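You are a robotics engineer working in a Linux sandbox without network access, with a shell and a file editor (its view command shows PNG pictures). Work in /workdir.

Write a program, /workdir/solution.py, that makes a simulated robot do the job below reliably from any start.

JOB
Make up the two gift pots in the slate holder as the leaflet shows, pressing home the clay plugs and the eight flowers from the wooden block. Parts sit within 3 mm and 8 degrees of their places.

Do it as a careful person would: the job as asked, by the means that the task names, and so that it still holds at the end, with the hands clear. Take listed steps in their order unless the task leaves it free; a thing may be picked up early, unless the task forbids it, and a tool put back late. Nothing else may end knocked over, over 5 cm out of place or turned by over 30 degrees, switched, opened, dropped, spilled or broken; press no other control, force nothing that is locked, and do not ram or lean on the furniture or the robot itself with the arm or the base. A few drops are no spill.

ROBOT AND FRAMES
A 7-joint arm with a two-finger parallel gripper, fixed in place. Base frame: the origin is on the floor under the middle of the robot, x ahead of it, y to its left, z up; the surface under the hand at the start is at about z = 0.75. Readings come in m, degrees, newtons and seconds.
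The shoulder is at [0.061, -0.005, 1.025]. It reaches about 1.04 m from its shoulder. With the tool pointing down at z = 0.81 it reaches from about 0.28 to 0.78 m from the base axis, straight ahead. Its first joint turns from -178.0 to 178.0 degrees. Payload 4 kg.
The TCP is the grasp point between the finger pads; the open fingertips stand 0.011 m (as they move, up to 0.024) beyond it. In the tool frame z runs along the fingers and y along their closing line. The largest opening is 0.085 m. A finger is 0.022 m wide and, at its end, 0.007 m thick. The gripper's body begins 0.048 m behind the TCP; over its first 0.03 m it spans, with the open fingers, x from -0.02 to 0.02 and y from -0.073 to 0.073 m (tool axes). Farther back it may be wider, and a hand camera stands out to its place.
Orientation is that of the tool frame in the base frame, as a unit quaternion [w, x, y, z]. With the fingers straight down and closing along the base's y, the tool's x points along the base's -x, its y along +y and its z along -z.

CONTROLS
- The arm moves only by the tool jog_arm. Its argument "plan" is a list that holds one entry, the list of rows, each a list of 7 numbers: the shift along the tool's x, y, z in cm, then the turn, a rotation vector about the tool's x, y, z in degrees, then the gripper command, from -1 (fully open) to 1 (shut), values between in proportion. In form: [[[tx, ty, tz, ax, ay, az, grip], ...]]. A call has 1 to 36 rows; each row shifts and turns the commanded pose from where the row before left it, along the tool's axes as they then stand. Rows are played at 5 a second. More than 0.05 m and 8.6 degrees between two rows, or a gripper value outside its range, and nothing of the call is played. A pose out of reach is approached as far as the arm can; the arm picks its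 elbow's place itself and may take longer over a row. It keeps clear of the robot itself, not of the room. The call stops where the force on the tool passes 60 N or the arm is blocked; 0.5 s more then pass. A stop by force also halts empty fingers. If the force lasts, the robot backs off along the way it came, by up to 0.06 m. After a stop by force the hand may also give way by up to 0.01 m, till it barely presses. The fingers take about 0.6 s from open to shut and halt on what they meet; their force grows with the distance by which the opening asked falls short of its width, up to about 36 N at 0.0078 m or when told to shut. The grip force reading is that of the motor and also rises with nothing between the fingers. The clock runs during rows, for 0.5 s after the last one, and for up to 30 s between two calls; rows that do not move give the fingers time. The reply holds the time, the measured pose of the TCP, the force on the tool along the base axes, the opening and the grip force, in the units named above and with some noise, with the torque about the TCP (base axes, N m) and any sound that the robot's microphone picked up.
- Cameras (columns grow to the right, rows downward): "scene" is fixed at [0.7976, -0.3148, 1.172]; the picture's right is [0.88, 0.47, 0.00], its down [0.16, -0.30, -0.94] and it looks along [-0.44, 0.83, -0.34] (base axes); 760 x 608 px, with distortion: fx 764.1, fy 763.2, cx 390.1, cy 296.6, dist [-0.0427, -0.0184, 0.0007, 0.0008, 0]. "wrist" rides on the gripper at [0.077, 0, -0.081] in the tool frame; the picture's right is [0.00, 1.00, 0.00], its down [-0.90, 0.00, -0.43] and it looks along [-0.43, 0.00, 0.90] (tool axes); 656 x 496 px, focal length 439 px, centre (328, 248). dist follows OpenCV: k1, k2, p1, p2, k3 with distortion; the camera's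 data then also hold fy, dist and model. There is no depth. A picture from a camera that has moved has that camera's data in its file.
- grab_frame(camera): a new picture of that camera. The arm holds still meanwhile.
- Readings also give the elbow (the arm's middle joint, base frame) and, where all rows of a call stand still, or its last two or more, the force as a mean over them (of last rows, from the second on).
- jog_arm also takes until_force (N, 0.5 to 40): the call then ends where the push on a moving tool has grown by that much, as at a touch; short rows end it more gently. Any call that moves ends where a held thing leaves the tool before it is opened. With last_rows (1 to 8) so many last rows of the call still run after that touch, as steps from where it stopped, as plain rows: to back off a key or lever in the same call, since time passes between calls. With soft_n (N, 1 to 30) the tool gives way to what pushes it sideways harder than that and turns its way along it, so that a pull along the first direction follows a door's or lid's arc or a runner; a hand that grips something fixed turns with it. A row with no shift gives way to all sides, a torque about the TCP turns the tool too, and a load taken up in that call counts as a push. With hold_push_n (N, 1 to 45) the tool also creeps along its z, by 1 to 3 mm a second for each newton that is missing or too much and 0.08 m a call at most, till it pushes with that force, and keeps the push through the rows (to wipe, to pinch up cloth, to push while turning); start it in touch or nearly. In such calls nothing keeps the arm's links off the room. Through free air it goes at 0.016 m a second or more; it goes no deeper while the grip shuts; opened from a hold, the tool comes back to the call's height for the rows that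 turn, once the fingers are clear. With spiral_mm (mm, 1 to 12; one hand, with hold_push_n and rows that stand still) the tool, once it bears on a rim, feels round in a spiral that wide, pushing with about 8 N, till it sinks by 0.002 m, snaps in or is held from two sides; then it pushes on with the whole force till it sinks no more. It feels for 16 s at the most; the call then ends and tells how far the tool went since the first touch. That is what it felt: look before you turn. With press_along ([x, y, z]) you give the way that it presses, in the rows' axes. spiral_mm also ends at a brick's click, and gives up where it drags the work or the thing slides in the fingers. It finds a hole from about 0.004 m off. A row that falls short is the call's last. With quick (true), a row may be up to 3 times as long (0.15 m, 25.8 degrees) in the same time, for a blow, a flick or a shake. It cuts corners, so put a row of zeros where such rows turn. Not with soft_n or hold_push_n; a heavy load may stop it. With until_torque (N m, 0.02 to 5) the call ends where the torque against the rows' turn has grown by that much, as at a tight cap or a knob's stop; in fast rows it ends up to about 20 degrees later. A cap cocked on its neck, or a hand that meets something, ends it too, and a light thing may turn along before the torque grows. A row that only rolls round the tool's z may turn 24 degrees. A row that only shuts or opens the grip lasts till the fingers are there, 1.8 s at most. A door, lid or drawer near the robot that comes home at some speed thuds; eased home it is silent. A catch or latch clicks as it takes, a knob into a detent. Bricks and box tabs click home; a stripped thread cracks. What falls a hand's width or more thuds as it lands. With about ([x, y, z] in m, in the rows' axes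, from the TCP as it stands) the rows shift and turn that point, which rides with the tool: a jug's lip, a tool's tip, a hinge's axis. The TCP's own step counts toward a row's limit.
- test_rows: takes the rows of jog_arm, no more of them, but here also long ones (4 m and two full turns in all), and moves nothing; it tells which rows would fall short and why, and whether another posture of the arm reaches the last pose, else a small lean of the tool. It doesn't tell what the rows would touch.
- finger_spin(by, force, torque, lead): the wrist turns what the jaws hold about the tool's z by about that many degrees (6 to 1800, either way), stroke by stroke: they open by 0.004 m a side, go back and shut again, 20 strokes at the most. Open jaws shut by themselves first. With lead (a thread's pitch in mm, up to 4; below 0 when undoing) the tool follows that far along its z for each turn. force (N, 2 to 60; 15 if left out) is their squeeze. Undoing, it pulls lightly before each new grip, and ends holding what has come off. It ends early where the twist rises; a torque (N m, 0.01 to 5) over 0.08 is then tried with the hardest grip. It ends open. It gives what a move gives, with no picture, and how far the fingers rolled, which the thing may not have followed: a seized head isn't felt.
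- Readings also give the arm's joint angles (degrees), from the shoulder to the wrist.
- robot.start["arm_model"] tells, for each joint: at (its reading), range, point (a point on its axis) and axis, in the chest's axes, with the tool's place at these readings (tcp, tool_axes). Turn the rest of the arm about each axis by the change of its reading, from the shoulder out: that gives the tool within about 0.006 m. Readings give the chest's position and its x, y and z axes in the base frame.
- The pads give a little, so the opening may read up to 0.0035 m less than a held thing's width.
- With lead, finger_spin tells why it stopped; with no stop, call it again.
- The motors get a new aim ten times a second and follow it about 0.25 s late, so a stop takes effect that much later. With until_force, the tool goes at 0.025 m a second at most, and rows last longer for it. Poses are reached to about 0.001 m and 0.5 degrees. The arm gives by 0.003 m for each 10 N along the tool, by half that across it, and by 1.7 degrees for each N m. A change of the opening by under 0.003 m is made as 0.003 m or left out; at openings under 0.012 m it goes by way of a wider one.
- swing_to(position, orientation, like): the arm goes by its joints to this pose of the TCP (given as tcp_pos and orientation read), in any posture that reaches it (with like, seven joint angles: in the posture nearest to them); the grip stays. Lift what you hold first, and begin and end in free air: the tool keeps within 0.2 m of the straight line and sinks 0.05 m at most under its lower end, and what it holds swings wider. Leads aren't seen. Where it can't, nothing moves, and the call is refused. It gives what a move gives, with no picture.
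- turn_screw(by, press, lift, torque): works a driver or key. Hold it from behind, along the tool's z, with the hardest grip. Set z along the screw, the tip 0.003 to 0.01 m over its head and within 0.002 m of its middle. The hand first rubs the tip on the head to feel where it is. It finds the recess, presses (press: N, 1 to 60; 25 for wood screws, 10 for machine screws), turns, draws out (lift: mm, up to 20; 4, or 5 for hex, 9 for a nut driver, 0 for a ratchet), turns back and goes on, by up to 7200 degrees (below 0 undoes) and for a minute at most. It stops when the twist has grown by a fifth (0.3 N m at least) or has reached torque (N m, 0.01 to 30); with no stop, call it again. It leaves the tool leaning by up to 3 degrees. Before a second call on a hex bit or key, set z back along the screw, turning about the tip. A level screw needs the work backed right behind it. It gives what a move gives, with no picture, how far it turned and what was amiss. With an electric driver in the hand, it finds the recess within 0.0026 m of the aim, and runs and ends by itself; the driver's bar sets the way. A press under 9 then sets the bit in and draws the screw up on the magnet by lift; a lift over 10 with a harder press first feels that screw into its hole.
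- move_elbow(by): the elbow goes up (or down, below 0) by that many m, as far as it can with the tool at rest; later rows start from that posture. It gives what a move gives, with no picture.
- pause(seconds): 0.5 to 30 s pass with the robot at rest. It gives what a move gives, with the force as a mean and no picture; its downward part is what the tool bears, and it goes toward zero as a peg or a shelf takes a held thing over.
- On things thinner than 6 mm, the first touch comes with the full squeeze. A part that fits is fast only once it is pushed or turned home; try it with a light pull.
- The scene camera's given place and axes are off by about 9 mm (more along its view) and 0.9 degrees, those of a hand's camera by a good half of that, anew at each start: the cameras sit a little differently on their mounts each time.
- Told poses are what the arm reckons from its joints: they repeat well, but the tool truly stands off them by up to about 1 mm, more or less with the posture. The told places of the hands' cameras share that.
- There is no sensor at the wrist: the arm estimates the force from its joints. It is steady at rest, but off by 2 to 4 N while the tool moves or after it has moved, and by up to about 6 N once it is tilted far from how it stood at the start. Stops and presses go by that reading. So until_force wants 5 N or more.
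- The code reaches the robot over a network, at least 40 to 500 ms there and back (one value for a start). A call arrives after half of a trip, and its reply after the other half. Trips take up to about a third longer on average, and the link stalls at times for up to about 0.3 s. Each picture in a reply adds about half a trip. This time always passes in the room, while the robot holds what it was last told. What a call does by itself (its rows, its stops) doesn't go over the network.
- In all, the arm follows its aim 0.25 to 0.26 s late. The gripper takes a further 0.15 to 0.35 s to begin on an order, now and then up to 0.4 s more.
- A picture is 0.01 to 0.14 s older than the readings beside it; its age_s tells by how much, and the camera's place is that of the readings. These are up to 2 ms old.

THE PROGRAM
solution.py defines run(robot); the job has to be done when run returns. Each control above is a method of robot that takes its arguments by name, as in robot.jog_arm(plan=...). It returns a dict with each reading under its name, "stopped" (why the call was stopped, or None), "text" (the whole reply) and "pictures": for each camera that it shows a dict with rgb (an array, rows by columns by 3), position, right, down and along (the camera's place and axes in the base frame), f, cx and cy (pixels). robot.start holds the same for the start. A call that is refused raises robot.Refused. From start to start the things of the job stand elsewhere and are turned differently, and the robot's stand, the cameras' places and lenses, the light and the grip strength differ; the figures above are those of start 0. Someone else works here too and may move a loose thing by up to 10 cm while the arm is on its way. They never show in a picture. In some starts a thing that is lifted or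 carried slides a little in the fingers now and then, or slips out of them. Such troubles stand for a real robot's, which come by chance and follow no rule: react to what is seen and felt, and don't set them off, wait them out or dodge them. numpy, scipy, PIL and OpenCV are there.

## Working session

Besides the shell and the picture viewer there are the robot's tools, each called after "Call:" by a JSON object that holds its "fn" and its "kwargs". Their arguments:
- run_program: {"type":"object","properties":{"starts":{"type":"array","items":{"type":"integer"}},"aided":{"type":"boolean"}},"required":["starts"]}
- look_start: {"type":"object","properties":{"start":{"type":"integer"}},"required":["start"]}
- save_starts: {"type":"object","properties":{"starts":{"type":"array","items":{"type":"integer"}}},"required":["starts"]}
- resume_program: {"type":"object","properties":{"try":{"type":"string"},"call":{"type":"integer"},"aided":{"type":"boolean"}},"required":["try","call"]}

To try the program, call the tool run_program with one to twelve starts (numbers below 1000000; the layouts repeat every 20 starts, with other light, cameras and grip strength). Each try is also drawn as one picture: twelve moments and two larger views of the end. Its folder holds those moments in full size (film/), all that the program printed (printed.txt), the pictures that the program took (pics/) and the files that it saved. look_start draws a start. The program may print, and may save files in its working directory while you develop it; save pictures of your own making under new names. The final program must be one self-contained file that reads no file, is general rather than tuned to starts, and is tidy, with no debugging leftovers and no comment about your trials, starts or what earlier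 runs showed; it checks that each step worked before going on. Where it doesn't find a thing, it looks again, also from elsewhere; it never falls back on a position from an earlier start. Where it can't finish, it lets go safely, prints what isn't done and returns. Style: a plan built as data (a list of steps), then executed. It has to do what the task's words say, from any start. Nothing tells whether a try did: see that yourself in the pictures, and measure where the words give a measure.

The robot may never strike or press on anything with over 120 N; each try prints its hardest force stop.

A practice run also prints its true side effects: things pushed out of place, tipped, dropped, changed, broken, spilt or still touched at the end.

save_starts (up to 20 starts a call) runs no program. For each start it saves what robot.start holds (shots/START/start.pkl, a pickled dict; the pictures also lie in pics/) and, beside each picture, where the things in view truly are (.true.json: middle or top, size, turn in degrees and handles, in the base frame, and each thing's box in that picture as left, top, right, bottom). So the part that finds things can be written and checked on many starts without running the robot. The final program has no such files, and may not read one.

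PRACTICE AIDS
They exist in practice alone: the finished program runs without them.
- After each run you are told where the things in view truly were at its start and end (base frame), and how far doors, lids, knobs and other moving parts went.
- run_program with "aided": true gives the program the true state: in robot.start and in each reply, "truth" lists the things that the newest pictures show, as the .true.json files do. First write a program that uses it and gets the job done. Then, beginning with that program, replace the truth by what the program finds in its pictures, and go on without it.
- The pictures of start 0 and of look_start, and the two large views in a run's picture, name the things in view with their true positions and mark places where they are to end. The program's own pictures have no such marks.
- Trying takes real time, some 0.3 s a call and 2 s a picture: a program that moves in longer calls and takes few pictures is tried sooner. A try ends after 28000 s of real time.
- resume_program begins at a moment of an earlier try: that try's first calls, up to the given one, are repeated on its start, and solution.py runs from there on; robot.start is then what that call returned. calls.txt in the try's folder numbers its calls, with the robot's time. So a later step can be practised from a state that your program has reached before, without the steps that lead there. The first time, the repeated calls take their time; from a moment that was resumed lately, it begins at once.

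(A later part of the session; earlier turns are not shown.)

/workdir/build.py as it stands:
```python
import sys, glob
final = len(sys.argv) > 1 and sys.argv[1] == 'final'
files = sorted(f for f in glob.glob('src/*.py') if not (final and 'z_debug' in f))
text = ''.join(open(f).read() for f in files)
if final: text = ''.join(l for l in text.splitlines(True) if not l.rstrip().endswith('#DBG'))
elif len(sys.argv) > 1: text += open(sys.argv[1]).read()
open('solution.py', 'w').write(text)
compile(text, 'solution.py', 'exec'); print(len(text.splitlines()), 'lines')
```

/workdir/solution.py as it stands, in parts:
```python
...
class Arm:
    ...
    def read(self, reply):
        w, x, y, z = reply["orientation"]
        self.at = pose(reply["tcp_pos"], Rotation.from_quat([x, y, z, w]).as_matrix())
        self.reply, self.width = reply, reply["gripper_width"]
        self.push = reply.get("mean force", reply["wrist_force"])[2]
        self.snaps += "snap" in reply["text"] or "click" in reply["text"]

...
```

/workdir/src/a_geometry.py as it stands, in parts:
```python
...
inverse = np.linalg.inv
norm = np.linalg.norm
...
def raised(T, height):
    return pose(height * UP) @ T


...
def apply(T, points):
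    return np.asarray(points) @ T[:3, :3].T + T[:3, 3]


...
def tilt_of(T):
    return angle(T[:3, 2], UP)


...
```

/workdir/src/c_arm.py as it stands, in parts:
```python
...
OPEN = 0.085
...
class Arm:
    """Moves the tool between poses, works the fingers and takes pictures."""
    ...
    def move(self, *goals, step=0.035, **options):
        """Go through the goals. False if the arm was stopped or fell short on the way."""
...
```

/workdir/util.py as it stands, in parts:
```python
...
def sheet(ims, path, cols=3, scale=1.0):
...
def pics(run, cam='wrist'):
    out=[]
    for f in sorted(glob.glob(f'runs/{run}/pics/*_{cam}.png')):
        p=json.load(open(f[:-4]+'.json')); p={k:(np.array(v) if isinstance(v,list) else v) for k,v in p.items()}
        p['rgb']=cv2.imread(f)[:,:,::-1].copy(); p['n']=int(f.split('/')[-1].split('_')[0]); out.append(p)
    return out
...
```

```bash
cd /workdir && python3 - <<'EOF'
import ast,re,collections
src=open('solution.py').read(); t=ast.parse(src)
words=collections.Counter(re.findall(r'[A-Za-z_]\w*',src))
for n in ast.walk(t):
    if isinstance(n,(ast.FunctionDef,ast.ClassDef)) and words[n.name]<2 and not n.name.startswith('__'): print('unused',n.name)
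    if isinstance(n,ast.FunctionDef):
        st={x.id for x in ast.walk(n) if isinstance(x,ast.Name) and isinstance(x.ctx,ast.Store)}|{a.arg for a in n.args.args}
        ld={x.id for x in ast.walk(n) if isinstance(x,ast.Name) and isinstance(x.ctx,ast.Load)}
        u=st-ld-{'_','self'}
        if u: print(n.name,u)
for n in t.body:
    if isinstance(n,ast.Assign):
        for x in ast.walk(n):
            if isinstance(x,ast.Name) and isinstance(x.ctx,ast.Store) and words[x.id]<2: print('unused',x.id)
for a in set(re.findall(r'self\.(\w+)',src)):
    if words[a]<2: print('attr',a)
print([l for l in src.splitlines() if '#' in l])
EOF
cp solution.py old/final_a.py
```

```text
edges {'eye'}
edges {'eye'}
['# ---------------------------------------------------------------- geometry', '# ---------------------------------------------------------------- shapes', '# edges(eye) lists the edge points in sight from eye, each as a position and a tangent.', '# ---------------------------------------------------------------- the parts', 'SOCKETS = {"left": np.array([-0.052, 0, 0.01]), "right": np.array([0.052, 0, 0.01])}  # their floors, in the holder', '    ("front", 0.015, -90), ("back right", 0.015, 30), ("back left", 0.015, 150), ("middle", 0, 0))}  # in a plug', 'RACK = grid((-0.03, 0.03), (-0.075, -0.025, 0.025, 0.075), [0.005])  # where the stems end in the block', "PLUG_SEAT = 0.0055  # from a pot's foot to the foot of its plug", '               rings=[(2, 48), (3, 48), (6, 60)], sides=[], marks=PLUG.marks)  # a plug with the rim of its pot', '    colour: tuple  # against the grey board, as logarithms: brightness, red to green, blue to green; leeway of brightness', '    width: float = 0  # the opening of the jaws that hold it', '    waist: float = 0  # the height at which it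 is held', '    lies_at: float = 0  # its tilt when it lies on its side', 'FLOWERS = {BUNNY_TAIL: 3, STATICE: 3, STRAW_FLOWER: 1, COTTON_BOLL: 1}  # how many of each there are', '# ---------------------------------------------------------------- pictures', 'TOLD_MOUNT = pose([0.0767, 0, -0.0813], turn("y", -25.59) @ turn("z", 90))  # the wrist camera in the tool frame', 'STANDING = (0.004, 0.004, 0.002, 0.003, 0.003, 0.1)  # how far a fit may move a pose: x, y, z, and turns about them', '# ---------------------------------------------------------------- the arm', '# ---------------------------------------------------------------- what lies where', 'SURE = 0.55  # the score from which a fit is believed', '        self.poses = {}  # the holder, the block, pots, plugs, and flowers that have fallen', '        self.seated = {}  # pot or plug: side of the holder', '        self.rack = {}  # hole of the block: flower', '        self.planted = {}  # (plug, hole): flower', '# ---------------------------------------------------------------- the work', 'SAFE_GAP = 0.012  # the room that the hand likes to have round it', 'RELEASE = 0.012  # how far the fingers open to let go', 'CUP_TILTS = {tilt: tilt / 8 for tilt in (0, 12, 20, 28, 36, 44, 52)}  # of the hand on an upright pot or plug, with their costs', '        self.held, self.hold = None, None  # the part in the fingers, and its pose in the tool frame', '    # ---- getting about', '    # ---- the first look round', '    # ---- taking and letting go', '    # ---- pots and plugs', '    # ---- flowers', '    # ---- after a setback, and at the end', '# ---------------------------------------------------------------- the plan']
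```

Call:
{"fn": "run_program", "kwargs": {"starts": [120,121,122,123,124,125,126,127,128,129], "aided": false}}

```text
start 120: the program ran to its end; ended at 637 s after 360 calls; force stops 0; side effects: none; picture: runs/040_start120/film.png
truly, at the start (base frame, m): slate pot holder middle [0.554, 0.44, 0.774], turned -6.0 degrees; white gift pot middle [0.122, 0.634, 0.776], turned -173.0 degrees; blue gift pot middle [0.254, 0.657, 0.786], turned 122.0 degrees; green clay plug middle [0.288, 0.454, 0.788], turned -130.0 degrees; wired bunny tail middle [0.569, 0.208, 0.801], turned -44.0 degrees; wired bunny tail middle [0.647, 0.203, 0.801], turned -44.0 degrees; wired bunny tail middle [0.638, 0.281, 0.801], turned -44.0 degrees; wired cotton boll middle [0.715, 0.275, 0.815], turned -43.0 degrees; brown clay plug middle [0.305, 0.754, 0.788], turned 83.0 degrees; wired statice sprig middle [0.613, 0.167, 0.798], turned -44.0 degrees; wired statice sprig middle [0.603, 0.244, 0.798], turned -44.0 degrees; wired statice sprig middle [0.681, 0.239, 0.798], turned -44.0 degrees; wired straw flower middle [0.671, 0.316, 0.814], turned -44.0 degrees; flower block middle [0.642, 0.242, 0.771], turned -44.0 degrees
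truly, at the end (base frame, m): slate pot holder middle [0.554, 0.44, 0.774], turned -6.0 degrees; white gift pot middle [0.502, 0.445, 0.796], turned 47.0 degrees; blue gift pot middle [0.606, 0.434, 0.796], turned 88.0 degrees; green clay plug middle [0.502, 0.445, 0.802], turned -126.0 degrees; wired bunny tail middle [0.516, 0.451, 0.854], turned -109.0 degrees; wired bunny tail middle [0.501, 0.43, 0.854], turned -3.0 degrees; wired bunny tail middle [0.49, 0.454, 0.854], turned 52.0 degrees; wired cotton boll middle [0.502, 0.445, 0.869], turned -22.0 degrees; brown clay plug middle [0.606, 0.434, 0.802], turned -6.0 degrees; wired statice sprig middle [0.619, 0.44, 0.851], turned -77.0 degrees; wired statice sprig middle [0.604, 0.419, 0.851], turned 63.0 degrees; wired statice sprig middle [0.594, 0.443, 0.851], turned -29.0 degrees; wired straw flower middle [0.606, 0.434, 0.868], turned -16.0 degrees; gift pot pair leaflet middle [0.682, 0.612, 0.883], turned -45.0 degrees; grey project board middle [0.461, 0.414, 0.754], turned -44.0 degrees; flower block middle [0.642, 0.242, 0.771], turned -43.0 degrees
blue pot into the right socket: the fingers did not get the blue pot
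Both gift pots are made up.

start 121: the program ran to its end; ended at 604 s after 324 calls; force stops 0; side effects: none; picture: runs/040_start121/film.png
truly, at the start (base frame, m): slate pot holder middle [0.316, 0.362, 0.774], turned -89.0 degrees; white gift pot middle [0.008, 0.662, 0.776], turned -158.0 degrees; blue gift pot middle [0.245, 0.734, 0.786], turned 124.0 degrees; green clay plug middle [0.382, 0.614, 0.788], turned 64.0 degrees; wired bunny tail middle [0.458, 0.255, 0.801], turned -43.0 degrees; wired bunny tail middle [0.536, 0.25, 0.801], turned -43.0 degrees; wired bunny tail middle [0.527, 0.328, 0.801], turned -43.0 degrees; wired cotton boll middle [0.603, 0.322, 0.815], turned -43.0 degrees; brown clay plug middle [0.165, 0.684, 0.788], turned 134.0 degrees; wired statice sprig middle [0.502, 0.214, 0.798], turned -44.0 degrees; wired statice sprig middle [0.493, 0.291, 0.798], turned -44.0 degrees; wired statice sprig middle [0.571, 0.286, 0.798], turned -44.0 degrees; wired straw flower middle [0.56, 0.364, 0.814], turned -44.0 degrees; grey project board middle [0.35, 0.461, 0.754], turned -43.0 degrees; flower block middle [0.531, 0.289, 0.771], turned -43.0 degrees
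truly, at the end (base frame, m): slate pot holder middle [0.316, 0.362, 0.774], turned -89.0 degrees; white gift pot middle [0.315, 0.415, 0.796], turned 111.0 degrees; blue gift pot middle [0.317, 0.311, 0.796], turned 95.0 degrees; green clay plug middle [0.315, 0.415, 0.802], turned 28.0 degrees; wired bunny tail middle [0.323, 0.428, 0.854], turned -49.0 degrees; wired bunny tail middle [0.322, 0.402, 0.854], turned -28.0 degrees; wired bunny tail middle [0.3, 0.416, 0.854], turned 79.0 degrees; wired cotton boll middle [0.315, 0.415, 0.869], turned -13.0 degrees; brown clay plug middle [0.317, 0.311, 0.802], turned 149.0 degrees; wired statice sprig middle [0.302, 0.311, 0.851], turned -83.0 degrees; wired statice sprig middle [0.325, 0.323, 0.851], turned 6.0 degrees; wired statice sprig middle [0.325, 0.297, 0.851], turned -11.0 degrees; wired straw flower middle [0.317, 0.311, 0.868], turned -11.0 degrees; grey project board middle [0.35, 0.461, 0.754], turned -43.0 degrees; flower block middle [0.531, 0.289, 0.771], turned -43.0 degrees
Both gift pots are made up.

start 122: the program ran to its end; ended at 518 s after 305 calls; force stops 0; side effects: none; picture: runs/040_start122/film.png
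truly, at the start (base frame, m): slate pot holder middle [0.415, 0.547, 0.774], turned -43.0 degrees; white gift pot middle [0.031, 0.554, 0.786], turned -166.0 degrees; blue gift pot middle [0.257, 0.421, 0.786], turned 134.0 degrees; green clay plug middle [0.106, 0.675, 0.788], turned -94.0 degrees; wired bunny tail middle [0.455, 0.242, 0.801], turned -42.0 degrees; wired bunny tail middle [0.534, 0.239, 0.801], turned -42.0 degrees; wired bunny tail middle [0.523, 0.316, 0.801], turned -42.0 degrees; wired cotton boll middle [0.6, 0.312, 0.815], turned -42.0 degrees; brown clay plug middle [0.182, 0.569, 0.788], turned 80.0 degrees; wired statice sprig middle [0.5, 0.202, 0.798], turned -42.0 degrees; wired statice sprig middle [0.489, 0.279, 0.798], turned -42.0 degrees; wired statice sprig middle [0.567, 0.276, 0.798], turned -42.0 degrees; wired straw flower middle [0.555, 0.352, 0.814], turned -42.0 degrees; flower block middle [0.528, 0.277, 0.771], turned -42.0 degrees
truly, at the end (base frame, m): slate pot holder middle [0.416, 0.547, 0.774], turned -43.0 degrees; white gift pot middle [0.378, 0.583, 0.796], turned 149.0 degrees; blue gift pot middle [0.453, 0.511, 0.796], turned 120.0 degrees; green clay plug middle [0.378, 0.583, 0.802], turned -164.0 degrees; wired bunny tail middle [0.393, 0.579, 0.854], turned -101.0 degrees; wired bunny tail middle [0.368, 0.572, 0.854], turned -8.0 degrees; wired bunny tail middle [0.374, 0.597, 0.854], turned 7.0 degrees; wired cotton boll middle [0.378, 0.583, 0.869], turned 34.0 degrees; brown clay plug middle [0.453, 0.511, 0.802], turned 77.0 degrees; wired statice sprig middle [0.449, 0.526, 0.851], turned 16.0 degrees; wired statice sprig middle [0.468, 0.508, 0.851], turned -102.0 degrees; wired statice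 sprig middle [0.443, 0.5, 0.851], turned -17.0 degrees; wired straw flower middle [0.453, 0.511, 0.868], turned -25.0 degrees; gift pot pair leaflet middle [0.6, 0.614, 0.883], turned -45.0 degrees; grey project board middle [0.342, 0.445, 0.754], turned -42.0 degrees; flower block middle [0.527, 0.277, 0.771], turned -42.0 degrees
Both gift pots are made up.

start 123: the program ran to its end; ended at 567 s after 316 calls; force stops 0; side effects: none; picture: runs/040_start123/film.png
truly, at the start (base frame, m): slate pot holder middle [0.365, 0.491, 0.774], turned 106.0 degrees; white gift pot middle [0.162, 0.523, 0.786], turned 64.0 degrees; blue gift pot middle [0.222, 0.702, 0.786], turned 40.0 degrees; green clay plug middle [0.242, 0.806, 0.788], turned -52.0 degrees; wired bunny tail middle [0.493, 0.292, 0.801], turned -44.0 degrees; wired bunny tail middle [0.571, 0.287, 0.801], turned -44.0 degrees; wired bunny tail middle [0.562, 0.364, 0.801], turned -44.0 degrees; wired cotton boll middle [0.638, 0.359, 0.815], turned -44.0 degrees; brown clay plug middle [0.27, 0.612, 0.788], turned -46.0 degrees; wired statice sprig middle [0.537, 0.251, 0.798], turned -44.0 degrees; wired statice sprig middle [0.527, 0.328, 0.798], turned -44.0 degrees; wired statice sprig middle [0.605, 0.323, 0.798], turned -44.0 degrees; wired straw flower middle [0.595, 0.401, 0.814], turned -44.0 degrees; flower block middle [0.566, 0.326, 0.771], turned -44.0 degrees; grey project board middle [0.385, 0.498, 0.754], turned -44.0 degrees
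truly, at the end (base frame, m): slate pot holder middle [0.365, 0.491, 0.774], turned 106.0 degrees; white gift pot middle [0.378, 0.442, 0.796], turned 35.0 degrees; blue gift pot middle [0.349, 0.542, 0.796], turned 25.0 degrees; green clay plug middle [0.378, 0.442, 0.802], turned -135.0 degrees; wired bunny tail middle [0.374, 0.428, 0.854], turned 3.0 degrees; wired bunny tail middle [0.368, 0.453, 0.854], turned -12.0 degrees; wired bunny tail middle [0.393, 0.446, 0.854], turned -83.0 degrees; wired cotton boll middle [0.378, 0.442, 0.869], turned 4.0 degrees; brown clay plug middle [0.349, 0.542, 0.802], turned -16.0 degrees; wired statice sprig middle [0.339, 0.553, 0.851], turned 33.0 degrees; wired statice sprig middle [0.364, 0.546, 0.851], turned -92.0 degrees; wired statice sprig middle [0.345, 0.528, 0.851], turned -30.0 degrees; wired straw flower middle [0.349, 0.542, 0.868], turned -24.0 degrees; grey project board middle [0.385, 0.498, 0.754], turned -44.0 degrees; gift pot pair leaflet middle [0.611, 0.682, 0.883], turned -45.0 degrees; flower block middle [0.566, 0.326, 0.771], turned -44.0 degrees
Both gift pots are made up.

start 124: the program ran to its end; ended at 584 s after 302 calls; force stops 0; side effects: none; picture: runs/040_start124/film.png
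truly, at the start (base frame, m): slate pot holder middle [0.393, 0.325, 0.774], turned -129.0 degrees; white gift pot middle [0.136, 0.543, 0.786], turned -163.0 degrees; blue gift pot middle [0.216, 0.345, 0.786], turned -116.0 degrees; green clay plug middle [0.24, 0.605, 0.788], turned -126.0 degrees; wired bunny tail middle [0.454, 0.171, 0.801], turned -44.0 degrees; wired bunny tail middle [0.532, 0.166, 0.801], turned -44.0 degrees; wired bunny tail middle [0.523, 0.243, 0.801], turned -44.0 degrees; wired cotton boll middle [0.6, 0.238, 0.815], turned -44.0 degrees; brown clay plug middle [0.038, 0.446, 0.788], turned -129.0 degrees; wired statice sprig middle [0.498, 0.13, 0.798], turned -44.0 degrees; wired statice sprig middle [0.489, 0.207, 0.798], turned -44.0 degrees; wired statice sprig middle [0.567, 0.202, 0.798], turned -44.0 degrees; wired straw flower middle [0.557, 0.279, 0.814], turned -44.0 degrees; grey project board middle [0.346, 0.377, 0.754], turned -44.0 degrees; statice sprig middle [0.136, 0.771, 0.793], turned -135.0 degrees; seed head middle [0.148, 0.779, 0.794], turned -135.0 degrees
truly, at the end (base frame, m): slate pot holder middle [0.393, 0.325, 0.774], turned -129.0 degrees; white gift pot middle [0.426, 0.365, 0.796], turned 157.0 degrees; blue gift pot middle [0.36, 0.284, 0.796], turned -140.0 degrees; green clay plug middle [0.426, 0.365, 0.802], turned -129.0 degrees; wired bunny tail middle [0.44, 0.37, 0.854], turned -96.0 degrees; wired bunny tail middle [0.424, 0.35, 0.854], turned -27.0 degrees; wired bunny tail middle [0.415, 0.374, 0.854], turned 41.0 degrees; wired cotton boll middle [0.426, 0.365, 0.869], turned -28.0 degrees; brown clay plug middle [0.36, 0.284, 0.802], turned -131.0 degrees; wired statice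 sprig middle [0.348, 0.294, 0.851], turned 45.0 degrees; wired statice sprig middle [0.374, 0.289, 0.851], turned -114.0 degrees; wired statice sprig middle [0.357, 0.27, 0.851], turned -32.0 degrees; wired straw flower middle [0.36, 0.284, 0.868], turned -36.0 degrees; grey project board middle [0.346, 0.377, 0.754], turned -44.0 degrees; flower block middle [0.527, 0.205, 0.771], turned -44.0 degrees; gift pot pair leaflet middle [0.606, 0.54, 0.883], turned -45.0 degrees
green plug into the white pot: the fingers did not get the green plug
Both gift pots are made up.

start 125: the program ran to its end; ended at 761 s after 367 calls; force stops 0; side effects: none; picture: runs/040_start125/film.png
truly, at the start (base frame, m): slate pot holder middle [0.419, 0.043, 0.774], turned -82.0 degrees; white gift pot middle [0.456, 0.404, 0.776], turned 180.0 degrees; blue gift pot middle [0.309, 0.287, 0.786], turned -60.0 degrees; green clay plug middle [0.613, 0.154, 0.788], turned 151.0 degrees; wired bunny tail middle [0.393, -0.202, 0.801], turned -90.0 degrees; wired bunny tail middle [0.443, -0.262, 0.801], turned -90.0 degrees; wired bunny tail middle [0.493, -0.203, 0.801], turned -90.0 degrees; wired cotton boll middle [0.542, -0.262, 0.815], turned -90.0 degrees; brown clay plug middle [0.365, 0.412, 0.772], turned -108.0 degrees; wired statice sprig middle [0.393, -0.262, 0.798], turned -90.0 degrees; wired statice sprig middle [0.443, -0.202, 0.798], turned -90.0 degrees; wired statice sprig middle [0.493, -0.262, 0.798], turned -90.0 degrees; wired straw flower middle [0.542, -0.202, 0.814], turned -90.0 degrees; grey project board middle [0.469, 0.018, 0.754], turned -90.0 degrees; gift pot pair leaflet middle [0.765, 0.0, 0.883], turned -90.0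 degrees; flower block middle [0.468, -0.232, 0.771], turned -90.0 degrees
truly, at the end (base frame, m): slate pot holder middle [0.419, 0.043, 0.774], turned -82.0 degrees; white gift pot middle [0.412, 0.093, 0.796], turned 138.0 degrees; blue gift pot middle [0.427, -0.007, 0.796], turned -113.0 degrees; green clay plug middle [0.412, 0.093, 0.802], turned 160.0 degrees; wired bunny tail middle [0.417, 0.107, 0.854], turned 41.0 degrees; wired bunny tail middle [0.422, 0.082, 0.854], turned -53.0 degrees; wired bunny tail middle [0.397, 0.09, 0.854], turned -82.0 degrees; wired cotton boll middle [0.412, 0.093, 0.869], turned -49.0 degrees; brown clay plug middle [0.427, -0.007, 0.802], turned 158.0 degrees; wired statice sprig middle [0.412, -0.009, 0.851], turned -86.0 degrees; wired statice sprig middle [0.432, 0.007, 0.851], turned 23.0 degrees; wired statice sprig middle [0.436, -0.019, 0.851], turned -58.0 degrees; wired straw flower middle [0.427, -0.007, 0.868], turned -67.0 degrees; grey project board middle [0.469, 0.018, 0.754], turned -90.0 degrees; flower block middle [0.468, -0.232, 0.771], turned -90.0 degrees; gift pot pair leaflet middle [0.765, 0.0, 0.883], turned -90.0 degrees
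Both gift pots are made up.

start 126: the program ran to its end; ended at 651 s after 337 calls; force stops 0; side effects: none; picture: runs/040_start126/film.png
truly, at the start (base frame, m): slate pot holder middle [0.411, 0.435, 0.774], turned -59.0 degrees; white gift pot middle [0.239, 0.365, 0.786], turned 133.0 degrees; blue gift pot middle [0.226, 0.745, 0.786], turned 81.0 degrees; green clay plug middle [0.128, 0.542, 0.788], turned 12.0 degrees; wired bunny tail middle [0.462, 0.236, 0.801], turned -42.0 degrees; wired bunny tail middle [0.54, 0.233, 0.801], turned -42.0 degrees; wired bunny tail middle [0.529, 0.31, 0.801], turned -42.0 degrees; wired cotton boll middle [0.606, 0.306, 0.815], turned -42.0 degrees; brown clay plug middle [0.348, 0.605, 0.788], turned -138.0 degrees; wired statice sprig middle [0.507, 0.196, 0.798], turned -42.0 degrees; wired statice sprig middle [0.496, 0.273, 0.798], turned -42.0 degrees; wired statice sprig middle [0.573, 0.27, 0.798], turned -42.0 degrees; wired straw flower middle [0.562, 0.346, 0.814], turned -42.0 degrees; grey project board middle [0.349, 0.439, 0.754], turned -42.0 degrees
truly, at the end (base frame, m): slate pot holder middle [0.411, 0.435, 0.774], turned -59.0 degrees; white gift pot middle [0.384, 0.48, 0.796], turned 134.0 degrees; blue gift pot middle [0.437, 0.392, 0.796], turned 53.0 degrees; green clay plug middle [0.384, 0.48, 0.802], turned -59.0 degrees; wired bunny tail middle [0.397, 0.473, 0.854], turned -98.0 degrees; wired bunny tail middle [0.372, 0.473, 0.854], turned -12.0 degrees; wired bunny tail middle [0.384, 0.495, 0.854], turned -9.0 degrees; wired cotton boll middle [0.384, 0.48, 0.869], turned -48.0 degrees; brown clay plug middle [0.437, 0.392, 0.802], turned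 -178.0 degrees; wired statice sprig middle [0.436, 0.407, 0.851], turned -8.0 degrees; wired statice sprig middle [0.45, 0.385, 0.851], turned 83.0 degrees; wired statice sprig middle [0.424, 0.384, 0.851], turned -18.0 degrees; wired straw flower middle [0.437, 0.392, 0.868], turned -23.0 degrees; grey project board middle [0.349, 0.439, 0.754], turned -42.0 degrees; flower block middle [0.534, 0.271, 0.771], turned -42.0 degrees; gift pot pair leaflet middle [0.576, 0.647, 0.883], turned -45.0 degrees
Both gift pots are made up.

start 127: the program ran to its end; ended at 505 s after 295 calls; force stops 0; side effects: none; picture: runs/040_start127/film.png
truly, at the start (base frame, m): slate pot holder middle [0.573, 0.009, 0.774], turned -109.0 degrees; white gift pot middle [0.385, 0.079, 0.786], turned -131.0 degrees; blue gift pot middle [0.304, 0.219, 0.786], turned 112.0 degrees; green clay plug middle [0.345, 0.329, 0.788], turned -60.0 degrees; wired bunny tail middle [0.39, -0.231, 0.801], turned -90.0 degrees; wired bunny tail middle [0.44, -0.291, 0.801], turned -90.0 degrees; wired bunny tail middle [0.49, -0.231, 0.801], turned -90.0 degrees; wired cotton boll middle [0.539, -0.29, 0.815], turned -90.0 degrees; brown clay plug middle [0.563, 0.285, 0.788], turned 45.0 degrees; wired statice sprig middle [0.39, -0.291, 0.798], turned -90.0 degrees; wired statice sprig middle [0.44, -0.231, 0.798], turned -90.0 degrees; wired statice sprig middle [0.49, -0.29, 0.798], turned -90.0 degrees; wired straw flower middle [0.539, -0.23, 0.814], turned -90.0 degrees; flower block middle [0.465, -0.26, 0.771], turned -90.0 degrees; grey project board middle [0.465, -0.01, 0.754], turned -90.0 degrees; gift pot pair leaflet middle [0.765, -0.05, 0.883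], turned -90.0 degrees
truly, at the end (base frame, m): slate pot holder middle [0.573, 0.009, 0.774], turned -109.0 degrees; white gift pot middle [0.591, 0.059, 0.796], turned -134.0 degrees; blue gift pot middle [0.557, -0.04, 0.796], turned 63.0 degrees; green clay plug middle [0.591, 0.059, 0.802], turned -108.0 degrees; wired bunny tail middle [0.602, 0.069, 0.854], turned 42.0 degrees; wired bunny tail middle [0.594, 0.045, 0.854], turned -50.0 degrees; wired bunny tail middle [0.576, 0.064, 0.854], turned -107.0 degrees; wired cotton boll middle [0.591, 0.059, 0.869], turned -53.0 degrees; brown clay plug middle [0.557, -0.04, 0.802], turned 9.0 degrees; wired statice sprig middle [0.543, -0.034, 0.851], turned -95.0 degrees; wired statice sprig middle [0.568, -0.03, 0.851], turned -5.0 degrees; wired statice sprig middle [0.559, -0.054, 0.851], turned -71.0 degrees; wired straw flower middle [0.557, -0.04, 0.868], turned -70.0 degrees; gift pot pair leaflet middle [0.765, -0.05, 0.883], turned -90.0 degrees; grey project board middle [0.465, -0.01, 0.754], turned -90.0 degrees; flower block middle [0.465, -0.26, 0.771], turned -90.0 degrees
Both gift pots are made up.

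start 128: the program ran to its end; ended at 514 s after 296 calls; force stops 0; side effects: none; picture: runs/040_start128/film.png
truly, at the start (base frame, m): slate pot holder middle [0.448, 0.384, 0.774], turned -35.0 degrees; white gift pot middle [0.446, 0.564, 0.786], turned -28.0 degrees; blue gift pot middle [0.242, 0.373, 0.786], turned -72.0 degrees; green clay plug middle [0.262, 0.517, 0.788], turned 156.0 degrees; wired bunny tail middle [0.51, 0.184, 0.801], turned -45.0 degrees; wired bunny tail middle [0.587, 0.177, 0.801], turned -45.0 degrees; wired bunny tail middle [0.58, 0.255, 0.801], turned -45.0 degrees; wired cotton boll middle [0.657, 0.247, 0.815], turned -45.0 degrees; brown clay plug middle [0.086, 0.559, 0.788], turned 136.0 degrees; wired statice sprig middle [0.552, 0.142, 0.798], turned -45.0 degrees; wired statice sprig middle [0.544, 0.219, 0.798], turned -45.0 degrees; wired statice sprig middle [0.623, 0.212, 0.798], turned -45.0 degrees; wired straw flower middle [0.614, 0.289, 0.814], turned -45.0 degrees; flower block middle [0.583, 0.216, 0.771], turned -45.0 degrees
truly, at the end (base frame, m): slate pot holder middle [0.448, 0.384, 0.774], turned -35.0 degrees; white gift pot middle [0.406, 0.415, 0.796], turned -49.0 degrees; blue gift pot middle [0.49, 0.354, 0.796], turned -92.0 degrees; green clay plug middle [0.406, 0.415, 0.802], turned 83.0 degrees; wired bunny tail middle [0.421, 0.413, 0.854], turned -98.0 degrees; wired bunny tail middle [0.397, 0.403, 0.854], turned -7.0 degrees; wired bunny tail middle [0.4, 0.429, 0.854], turned 23.0 degrees; wired cotton boll middle [0.406, 0.415, 0.869], turned 9.0 degrees; brown clay plug middle [0.49, 0.354, 0.802], turned 85.0 degrees; wired statice sprig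 middle [0.483, 0.368, 0.851], turned 24.0 degrees; wired statice sprig middle [0.505, 0.353, 0.851], turned -79.0 degrees; wired statice sprig middle [0.481, 0.342, 0.851], turned -23.0 degrees; wired straw flower middle [0.49, 0.354, 0.868], turned -22.0 degrees; grey project board middle [0.407, 0.393, 0.754], turned -45.0 degrees; flower block middle [0.583, 0.216, 0.771], turned -45.0 degrees; gift pot pair leaflet middle [0.647, 0.576, 0.883], turned -45.0 degrees
Both gift pots are made up.

start 129: the program ran to its end; ended at 767 s after 399 calls; force stops 0; side effects: gift rack tipped; picture: runs/040_start129/film.png
truly, at the start (base frame, m): slate pot holder middle [0.255, 0.55, 0.774], turned -45.0 degrees; white gift pot middle [0.026, 0.618, 0.786], turned -4.0 degrees; blue gift pot middle [0.187, 0.738, 0.786], turned 38.0 degrees; green clay plug middle [0.109, 0.498, 0.788], turned -42.0 degrees; wired bunny tail middle [0.329, 0.313, 0.801], turned -45.0 degrees; wired bunny tail middle [0.407, 0.306, 0.801], turned -45.0 degrees; wired bunny tail middle [0.4, 0.383, 0.801], turned -45.0 degrees; wired cotton boll middle [0.477, 0.375, 0.815], turned -45.0 degrees; brown clay plug middle [0.214, 0.445, 0.788], turned 65.0 degrees; wired statice sprig middle [0.371, 0.27, 0.798], turned -45.0 degrees; wired statice sprig middle [0.364, 0.348, 0.798], turned -45.0 degrees; wired statice sprig middle [0.442, 0.341, 0.798], turned -45.0 degrees; wired straw flower middle [0.433, 0.419, 0.814], turned -45.0 degrees; flower block middle [0.403, 0.345, 0.771], turned -45.0 degrees
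truly, at the end (base frame, m): slate pot holder middle [0.255, 0.55, 0.774], turned -45.0 degrees; white gift pot middle [0.217, 0.586, 0.796], turned -17.0 degrees; green clay plug middle [0.217, 0.586, 0.802], turned -47.0 degrees; wired bunny tail middle [0.231, 0.582, 0.854], turned -106.0 degrees; wired bunny tail middle [0.206, 0.576, 0.854], turned -15.0 degrees; wired bunny tail middle [0.213, 0.601, 0.854], turned -17.0 degrees; wired cotton boll middle [0.309, 0.63, 0.883], turned -98.0 degrees; wired statice sprig middle [0.326, 0.509, 0.85], turned -40.0 degrees; wired statice sprig middle [0.072, 0.528, 0.764], turned -18.0 degrees; wired statice sprig middle [0.31, 0.489, 0.853], turned -25.0 degrees; wired straw flower middle [0.292, 0.648, 0.825], turned -107.0 degrees; flower block middle [0.291, 0.549, 0.842], turned -38.0 degrees; grey project board middle [0.226, 0.522, 0.754], turned -45.0 degrees
white pot into the left socket: something is in the way to the white pot
statice into the brown plug, back right: the slate holder is not to be seen
statice into the brown plug, back right: the slate holder is not to be seen
statice into the brown plug, back right: the slate holder is not to be seen
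statice into the brown plug, back right: the slate holder is not to be seen
statice into the brown plug, back right: the slate holder is not to be seen
statice into the brown plug, back right: the slate holder is not to be seen
Not done: statice into the brown plug, back right; cotton boll into the green plug, middle; straw flower into the brown plug, middle; see that the white pot faces the front; see that the blue pot faces the front
```

View /workdir/runs/040_start129/film.png

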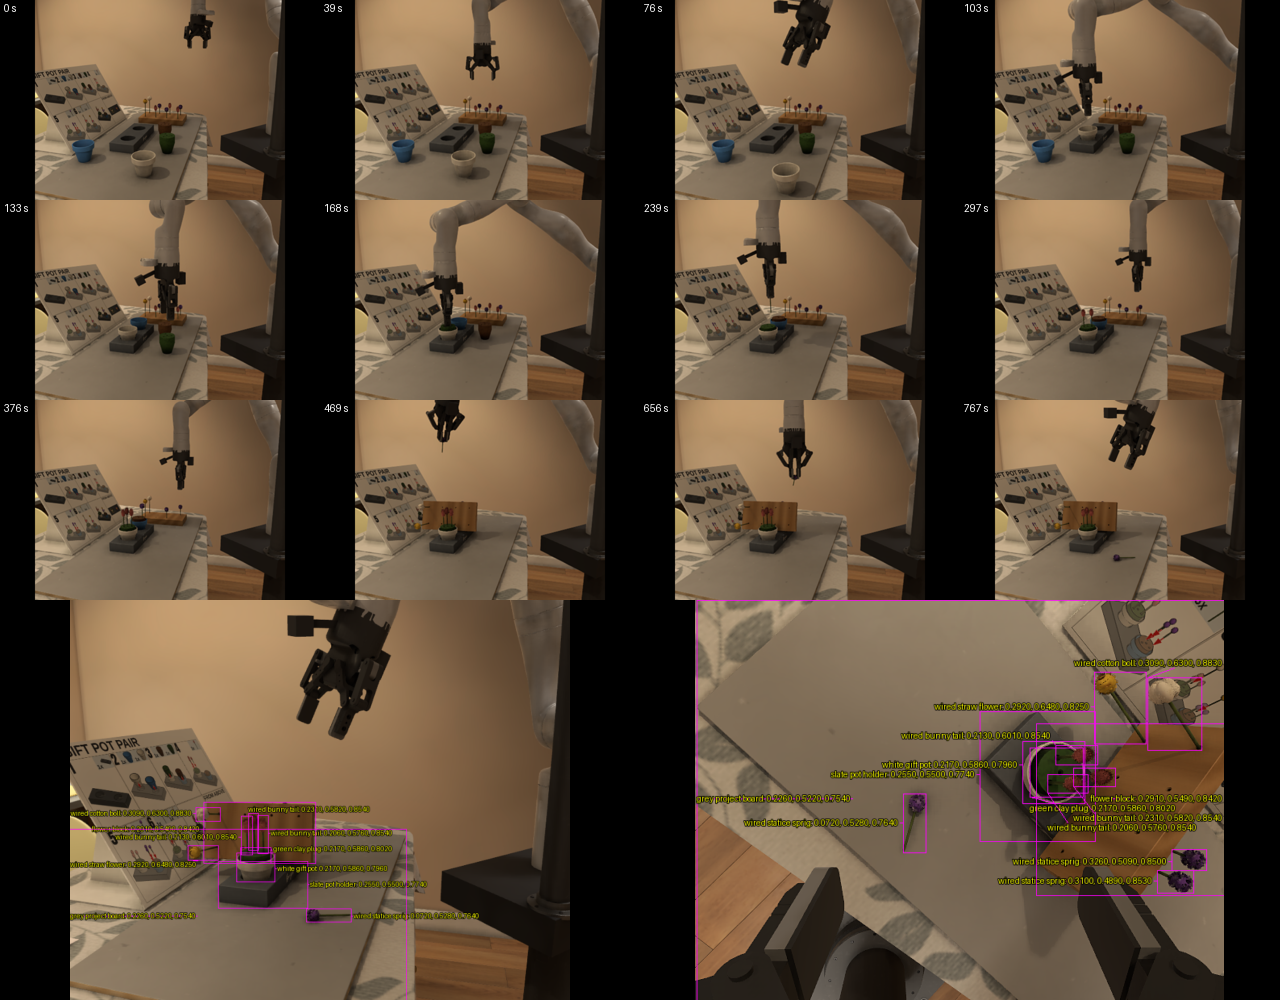

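```bash
cd /workdir && cat runs/040_start129/printed.txt | head -20; wc -l runs/040_start129/calls.txt; sed -n 225,300p runs/040_start129/calls.txt | cut -c1-220
```

```text
white pot into the left socket: something is in the way to the white pot
statice into the brown plug, back right: the slate holder is not to be seen
statice into the brown plug, back right: the slate holder is not to be seen
statice into the brown plug, back right: the slate holder is not to be seen
statice into the brown plug, back right: the slate holder is not to be seen
statice into the brown plug, back right: the slate holder is not to be seen
statice into the brown plug, back right: the slate holder is not to be seen
Not done: statice into the brown plug, back right; cotton boll into the green plug, middle; straw flower into the brown plug, middle; see that the white pot faces the front; see that the blue pot faces the front
398 runs/040_start129/calls.txt
225 403.0 s jog_arm
226 405.0 s jog_arm
227 406.8 s jog_arm
228 406.9 s grab_frame
229 408.3 s jog_arm
230 413.3 s jog_arm
231 413.4 s grab_frame
232 414.9 s jog_arm
233 418.1 s jog_arm
234 420.5 s jog_arm
235 422.3 s jog_arm
236 427.0 s jog_arm
237 427.0 s grab_frame
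238 429.7 s jog_arm
239 429.8 s grab_frame
240 433.2 s jog_arm
241 433.2 s grab_frame
242 436.6 s jog_arm
243 436.7 s grab_frame
244 440.2 s jog_arm
245 440.3 s grab_frame
246 444.6 s jog_arm
247 444.7 s grab_frame
248 449.5 s jog_arm
249 449.6 s grab_frame
250 453.4 s jog_arm
251 453.5 s grab_frame
252 457.0 s jog_arm
253 457.1 s grab_frame
254 461.8 s jog_arm
255 461.9 s grab_frame
256 465.3 s jog_arm
257 465.4 s grab_frame
258 468.9 s jog_arm
259 469.0 s grab_frame
260 472.9 s jog_arm
261 473.0 s grab_frame
262 477.4 s jog_arm
263 477.5 s grab_frame
264 481.5 s jog_arm
265 481.6 s grab_frame
266 487.0 s jog_arm
267 487.1 s grab_frame
268 490.8 s jog_arm
269 490.9 s grab_frame
270 496.9 s jog_arm
271 497.0 s grab_frame
272 500.6 s jog_arm
273 500.6 s grab_frame
274 502.4 s jog_arm
275 508.2 s jog_arm
276 508.3 s grab_frame
277 511.0 s jog_arm
278 511.2 s grab_frame
279 514.6 s jog_arm
280 514.7 s grab_frame
281 518.8 s jog_arm
282 518.9 s grab_frame
283 522.6 s jog_arm
284 522.7 s grab_frame
285 527.2 s jog_arm
286 527.2 s grab_frame
287 530.9 s jog_arm
288 531.0 s grab_frame
289 536.3 s jog_arm
290 536.4 s grab_frame
291 540.2 s jog_arm
292 540.2 s grab_frame
293 546.3 s jog_arm
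294 546.4 s grab_frame
295 549.8 s jog_arm
296 549.9 s grab_frame
297 551.6 s jog_arm
298 557.5 s jog_arm
299 557.6 s grab_frame
300 560.3 s jog_arm
```

```bash
cd /workdir && python3 -c "
from util import *
P=pics('040_start129'); ims=[]
for p in P:
    if 218<=p['n']<=245:
        im=p['rgb'].copy(); cv2.putText(im,str(p['n']),(5,20),0,0.6,(255,0,0),2); ims.append(im); print(p['n'],np.round(p['position'],3))
sheet(ims[:9],'v/a.png',3,0.8)
"; sed -n 205,226p runs/040_start129/calls.txt; ls runs/040_start129/film
```

```text
218 [0.304 0.562 1.04 ]
222 [0.515 0.363 1.009]
228 [0.307 0.56  1.08 ]
231 [0.316 0.572 1.034]
233 [0.316 0.573 0.995]
242 [0.316 0.572 1.037]
205 370.0 s jog_arm
206 370.1 s grab_frame
207 371.9 s jog_arm
208 375.6 s jog_arm
209 375.9 s grab_frame
210 377.4 s jog_arm
211 380.6 s jog_arm
212 382.8 s jog_arm
213 384.6 s jog_arm
214 389.0 s jog_arm
215 389.1 s grab_frame
216 391.6 s jog_arm
217 391.6 s grab_frame
218 393.4 s jog_arm
219 393.5 s grab_frame
220 394.9 s jog_arm
221 398.2 s jog_arm
222 399.4 s jog_arm
223 400.6 s jog_arm
224 401.8 s jog_arm
225 403.0 s jog_arm
226 405.0 s jog_arm
00_0s.png
01_39s.png
02_76s.png
03_103s.png
04_133s.png
05_168s.png
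06_239s.png
07_297s.png
08_376s.png
09_469s.png
10_656s.png
11_767s.png
```

View /workdir/v/a.png

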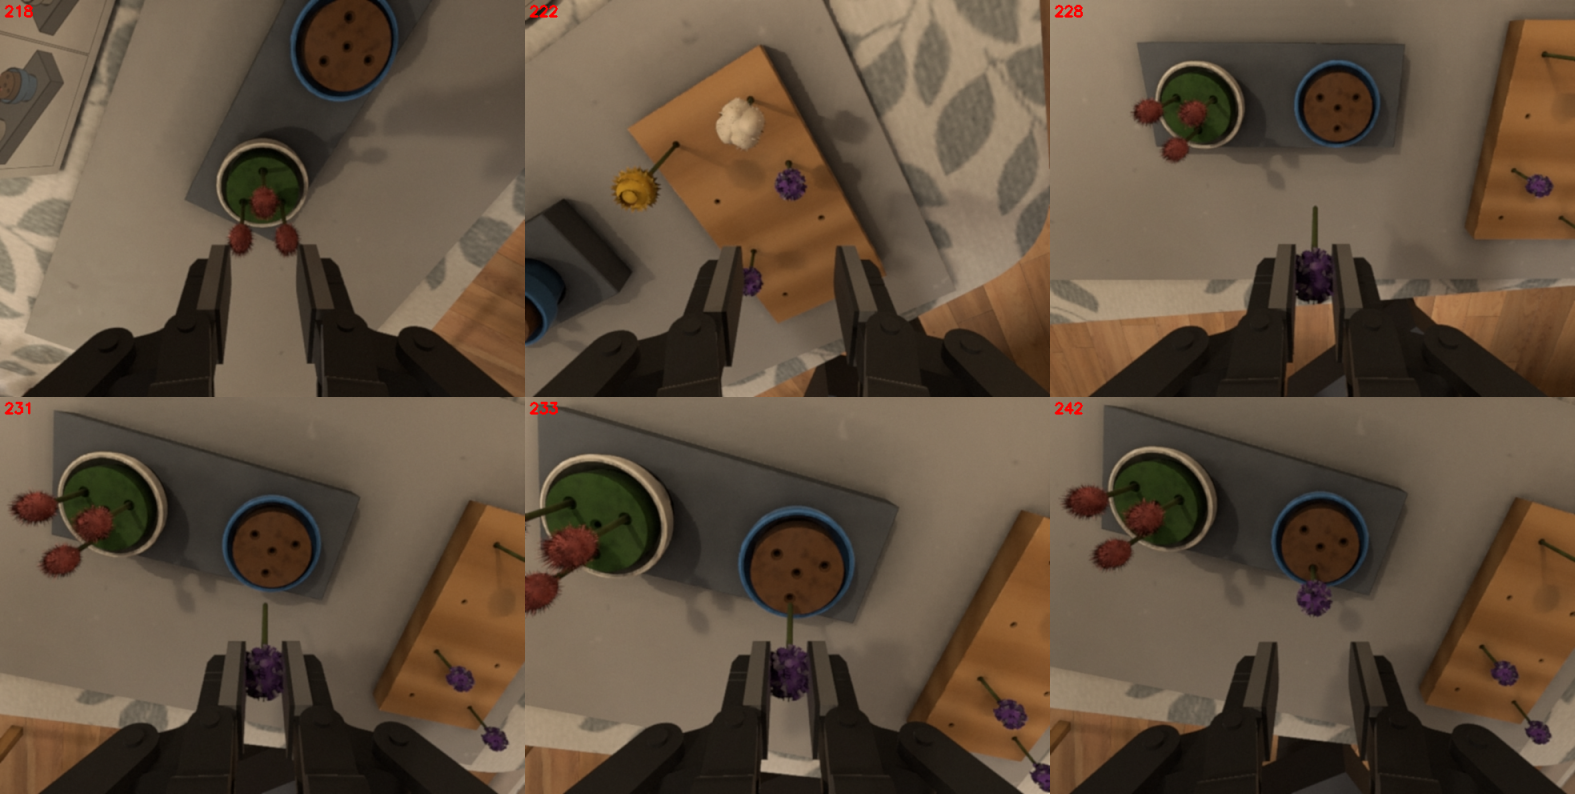

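```bash
cd /workdir && python3 -c "
from util import *
P=pics('040_start129'); ims=[]
for p in P:
    if 262<=p['n']<=300:
        im=p['rgb'].copy(); cv2.putText(im,str(p['n']),(5,20),0,0.6,(255,0,0),2); ims.append(im); print(p['n'],np.round(p['position'],3), p.get('t'), [k for k in p if k!='rgb'] if p['n']<265 else '')
sheet(ims[:9],'v/a.png',3,0.8)
"
```

```text
266 [0.305 0.604 1.035] None 
269 [0.401 0.416 1.011] None 
276 [0.326 0.437 1.08 ] None 
278 [0.352 0.51  1.05 ] None 
280 [0.253 0.549 1.239] None 
282 [0.33  0.558 1.24 ] None 
284 [0.216 0.446 1.239] None 
287 [0.167 0.72  1.24 ] None 
289 [0.351 0.512 1.051] None 
291 [0.252 0.553 1.24 ] None 
293 [0.33  0.558 1.239] None 
295 [0.352 0.511 1.051] None 
297 [0.254 0.55  1.24 ] None 
300 [0.33  0.559 1.239] None 
```

View /workdir/v/a.png

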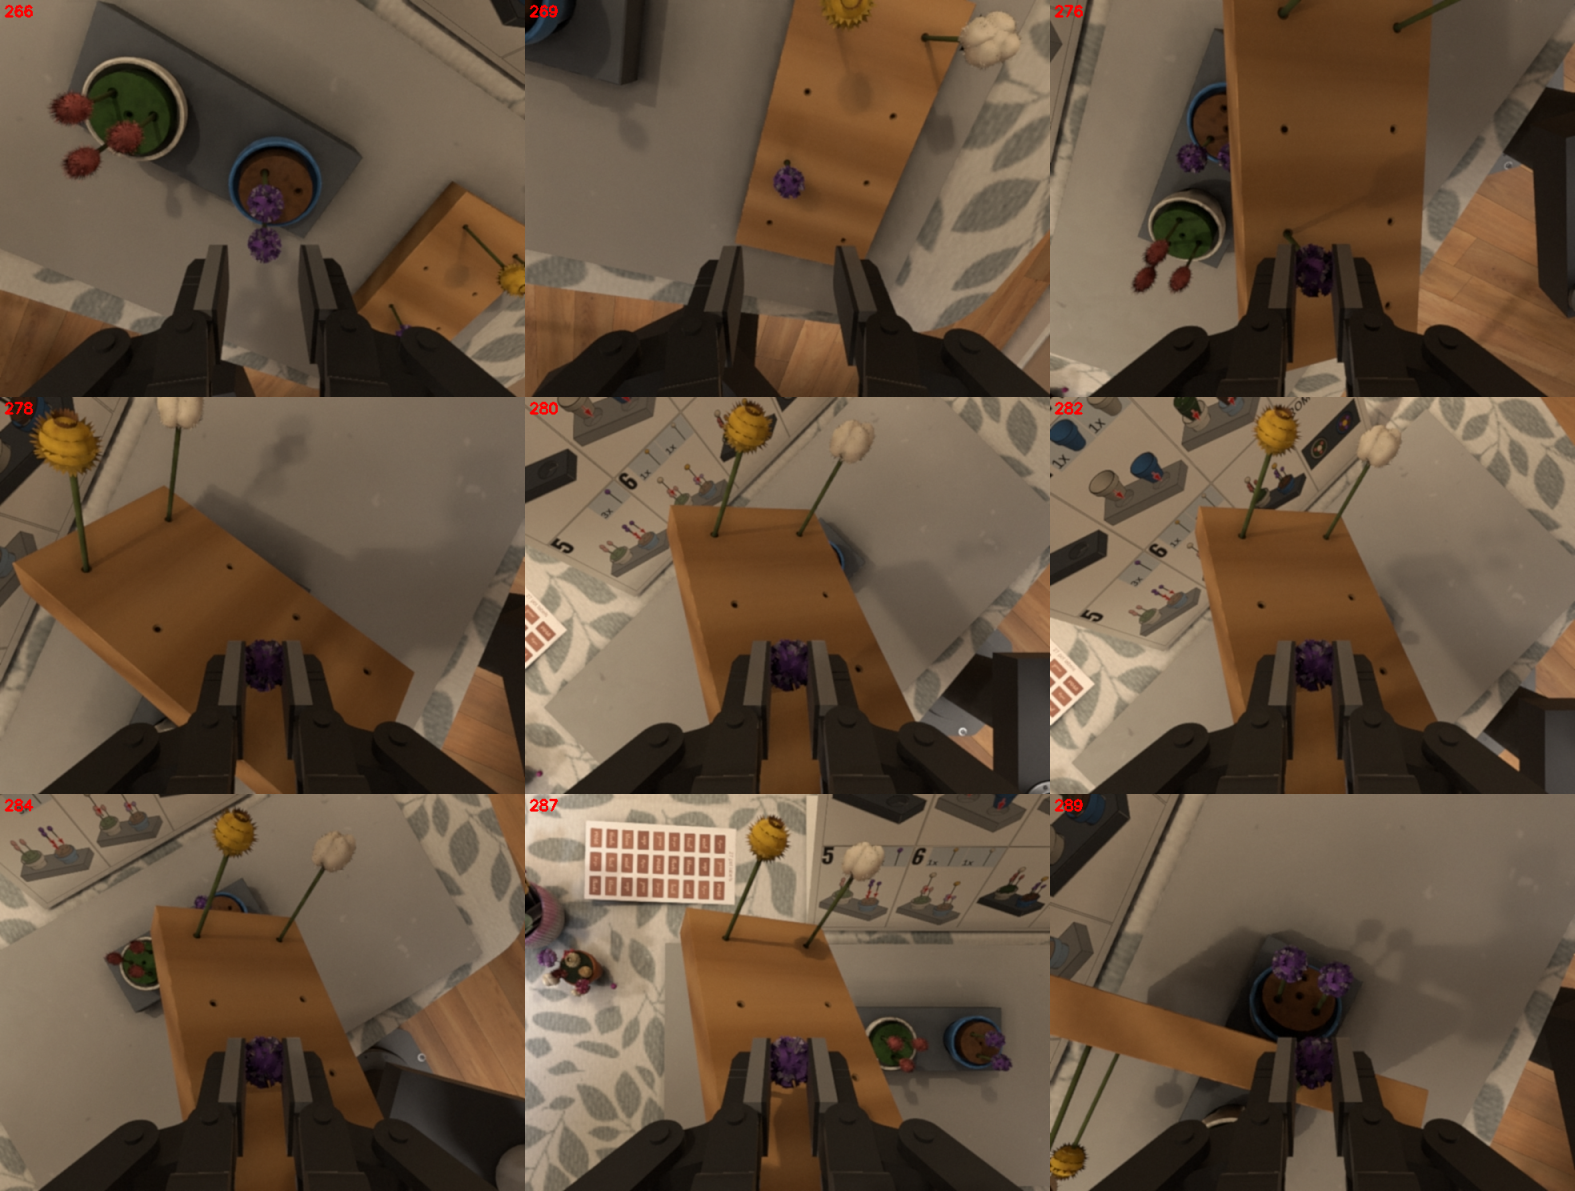

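```bash
cd /workdir && cat > exp.py <<'EOF'

def run(robot):
    arm = Arm(robot); arm.grip = 1 - 2 * 0.0098 / OPEN
    def show(tag):
        r = robot.grab_frame(camera="wrist")
        print(tag, np.round(arm.at[:3, 3] * 1000, 1), 'tilt', round(180 - tilt_of(arm.at), 1), 'F', arm.reply['wrist_force'], 'T', arm.reply['wrist_torque'], 'w', arm.width, arm.reply['gripper_force'])
        for t in r['truth']:
            if t['name'].startswith(('flower block', 'wired statice')) and norm(np.subtract(t['centre'], arm.at[:3, 3])[:2]) < 0.1:
                print('    ', t['name'], t['centre'], t['yaw'], t['tilt'], np.round(apply(inverse(arm.at), t['centre']) * 1000, 1))
    show('start')
    arm.move(raised(arm.at, 0.028), step=0.007)
    show('lifted')
    arm.read(robot.pause(seconds=1)); print(arm.reply['text'])
    arm.move(raised(arm.at, 0.02), step=0.007)
    show('lifted more')
    arm.read(robot.pause(seconds=1)); print(arm.reply['text'])
EOF
python3 build.py exp.py
```

```text
1535 lines
```

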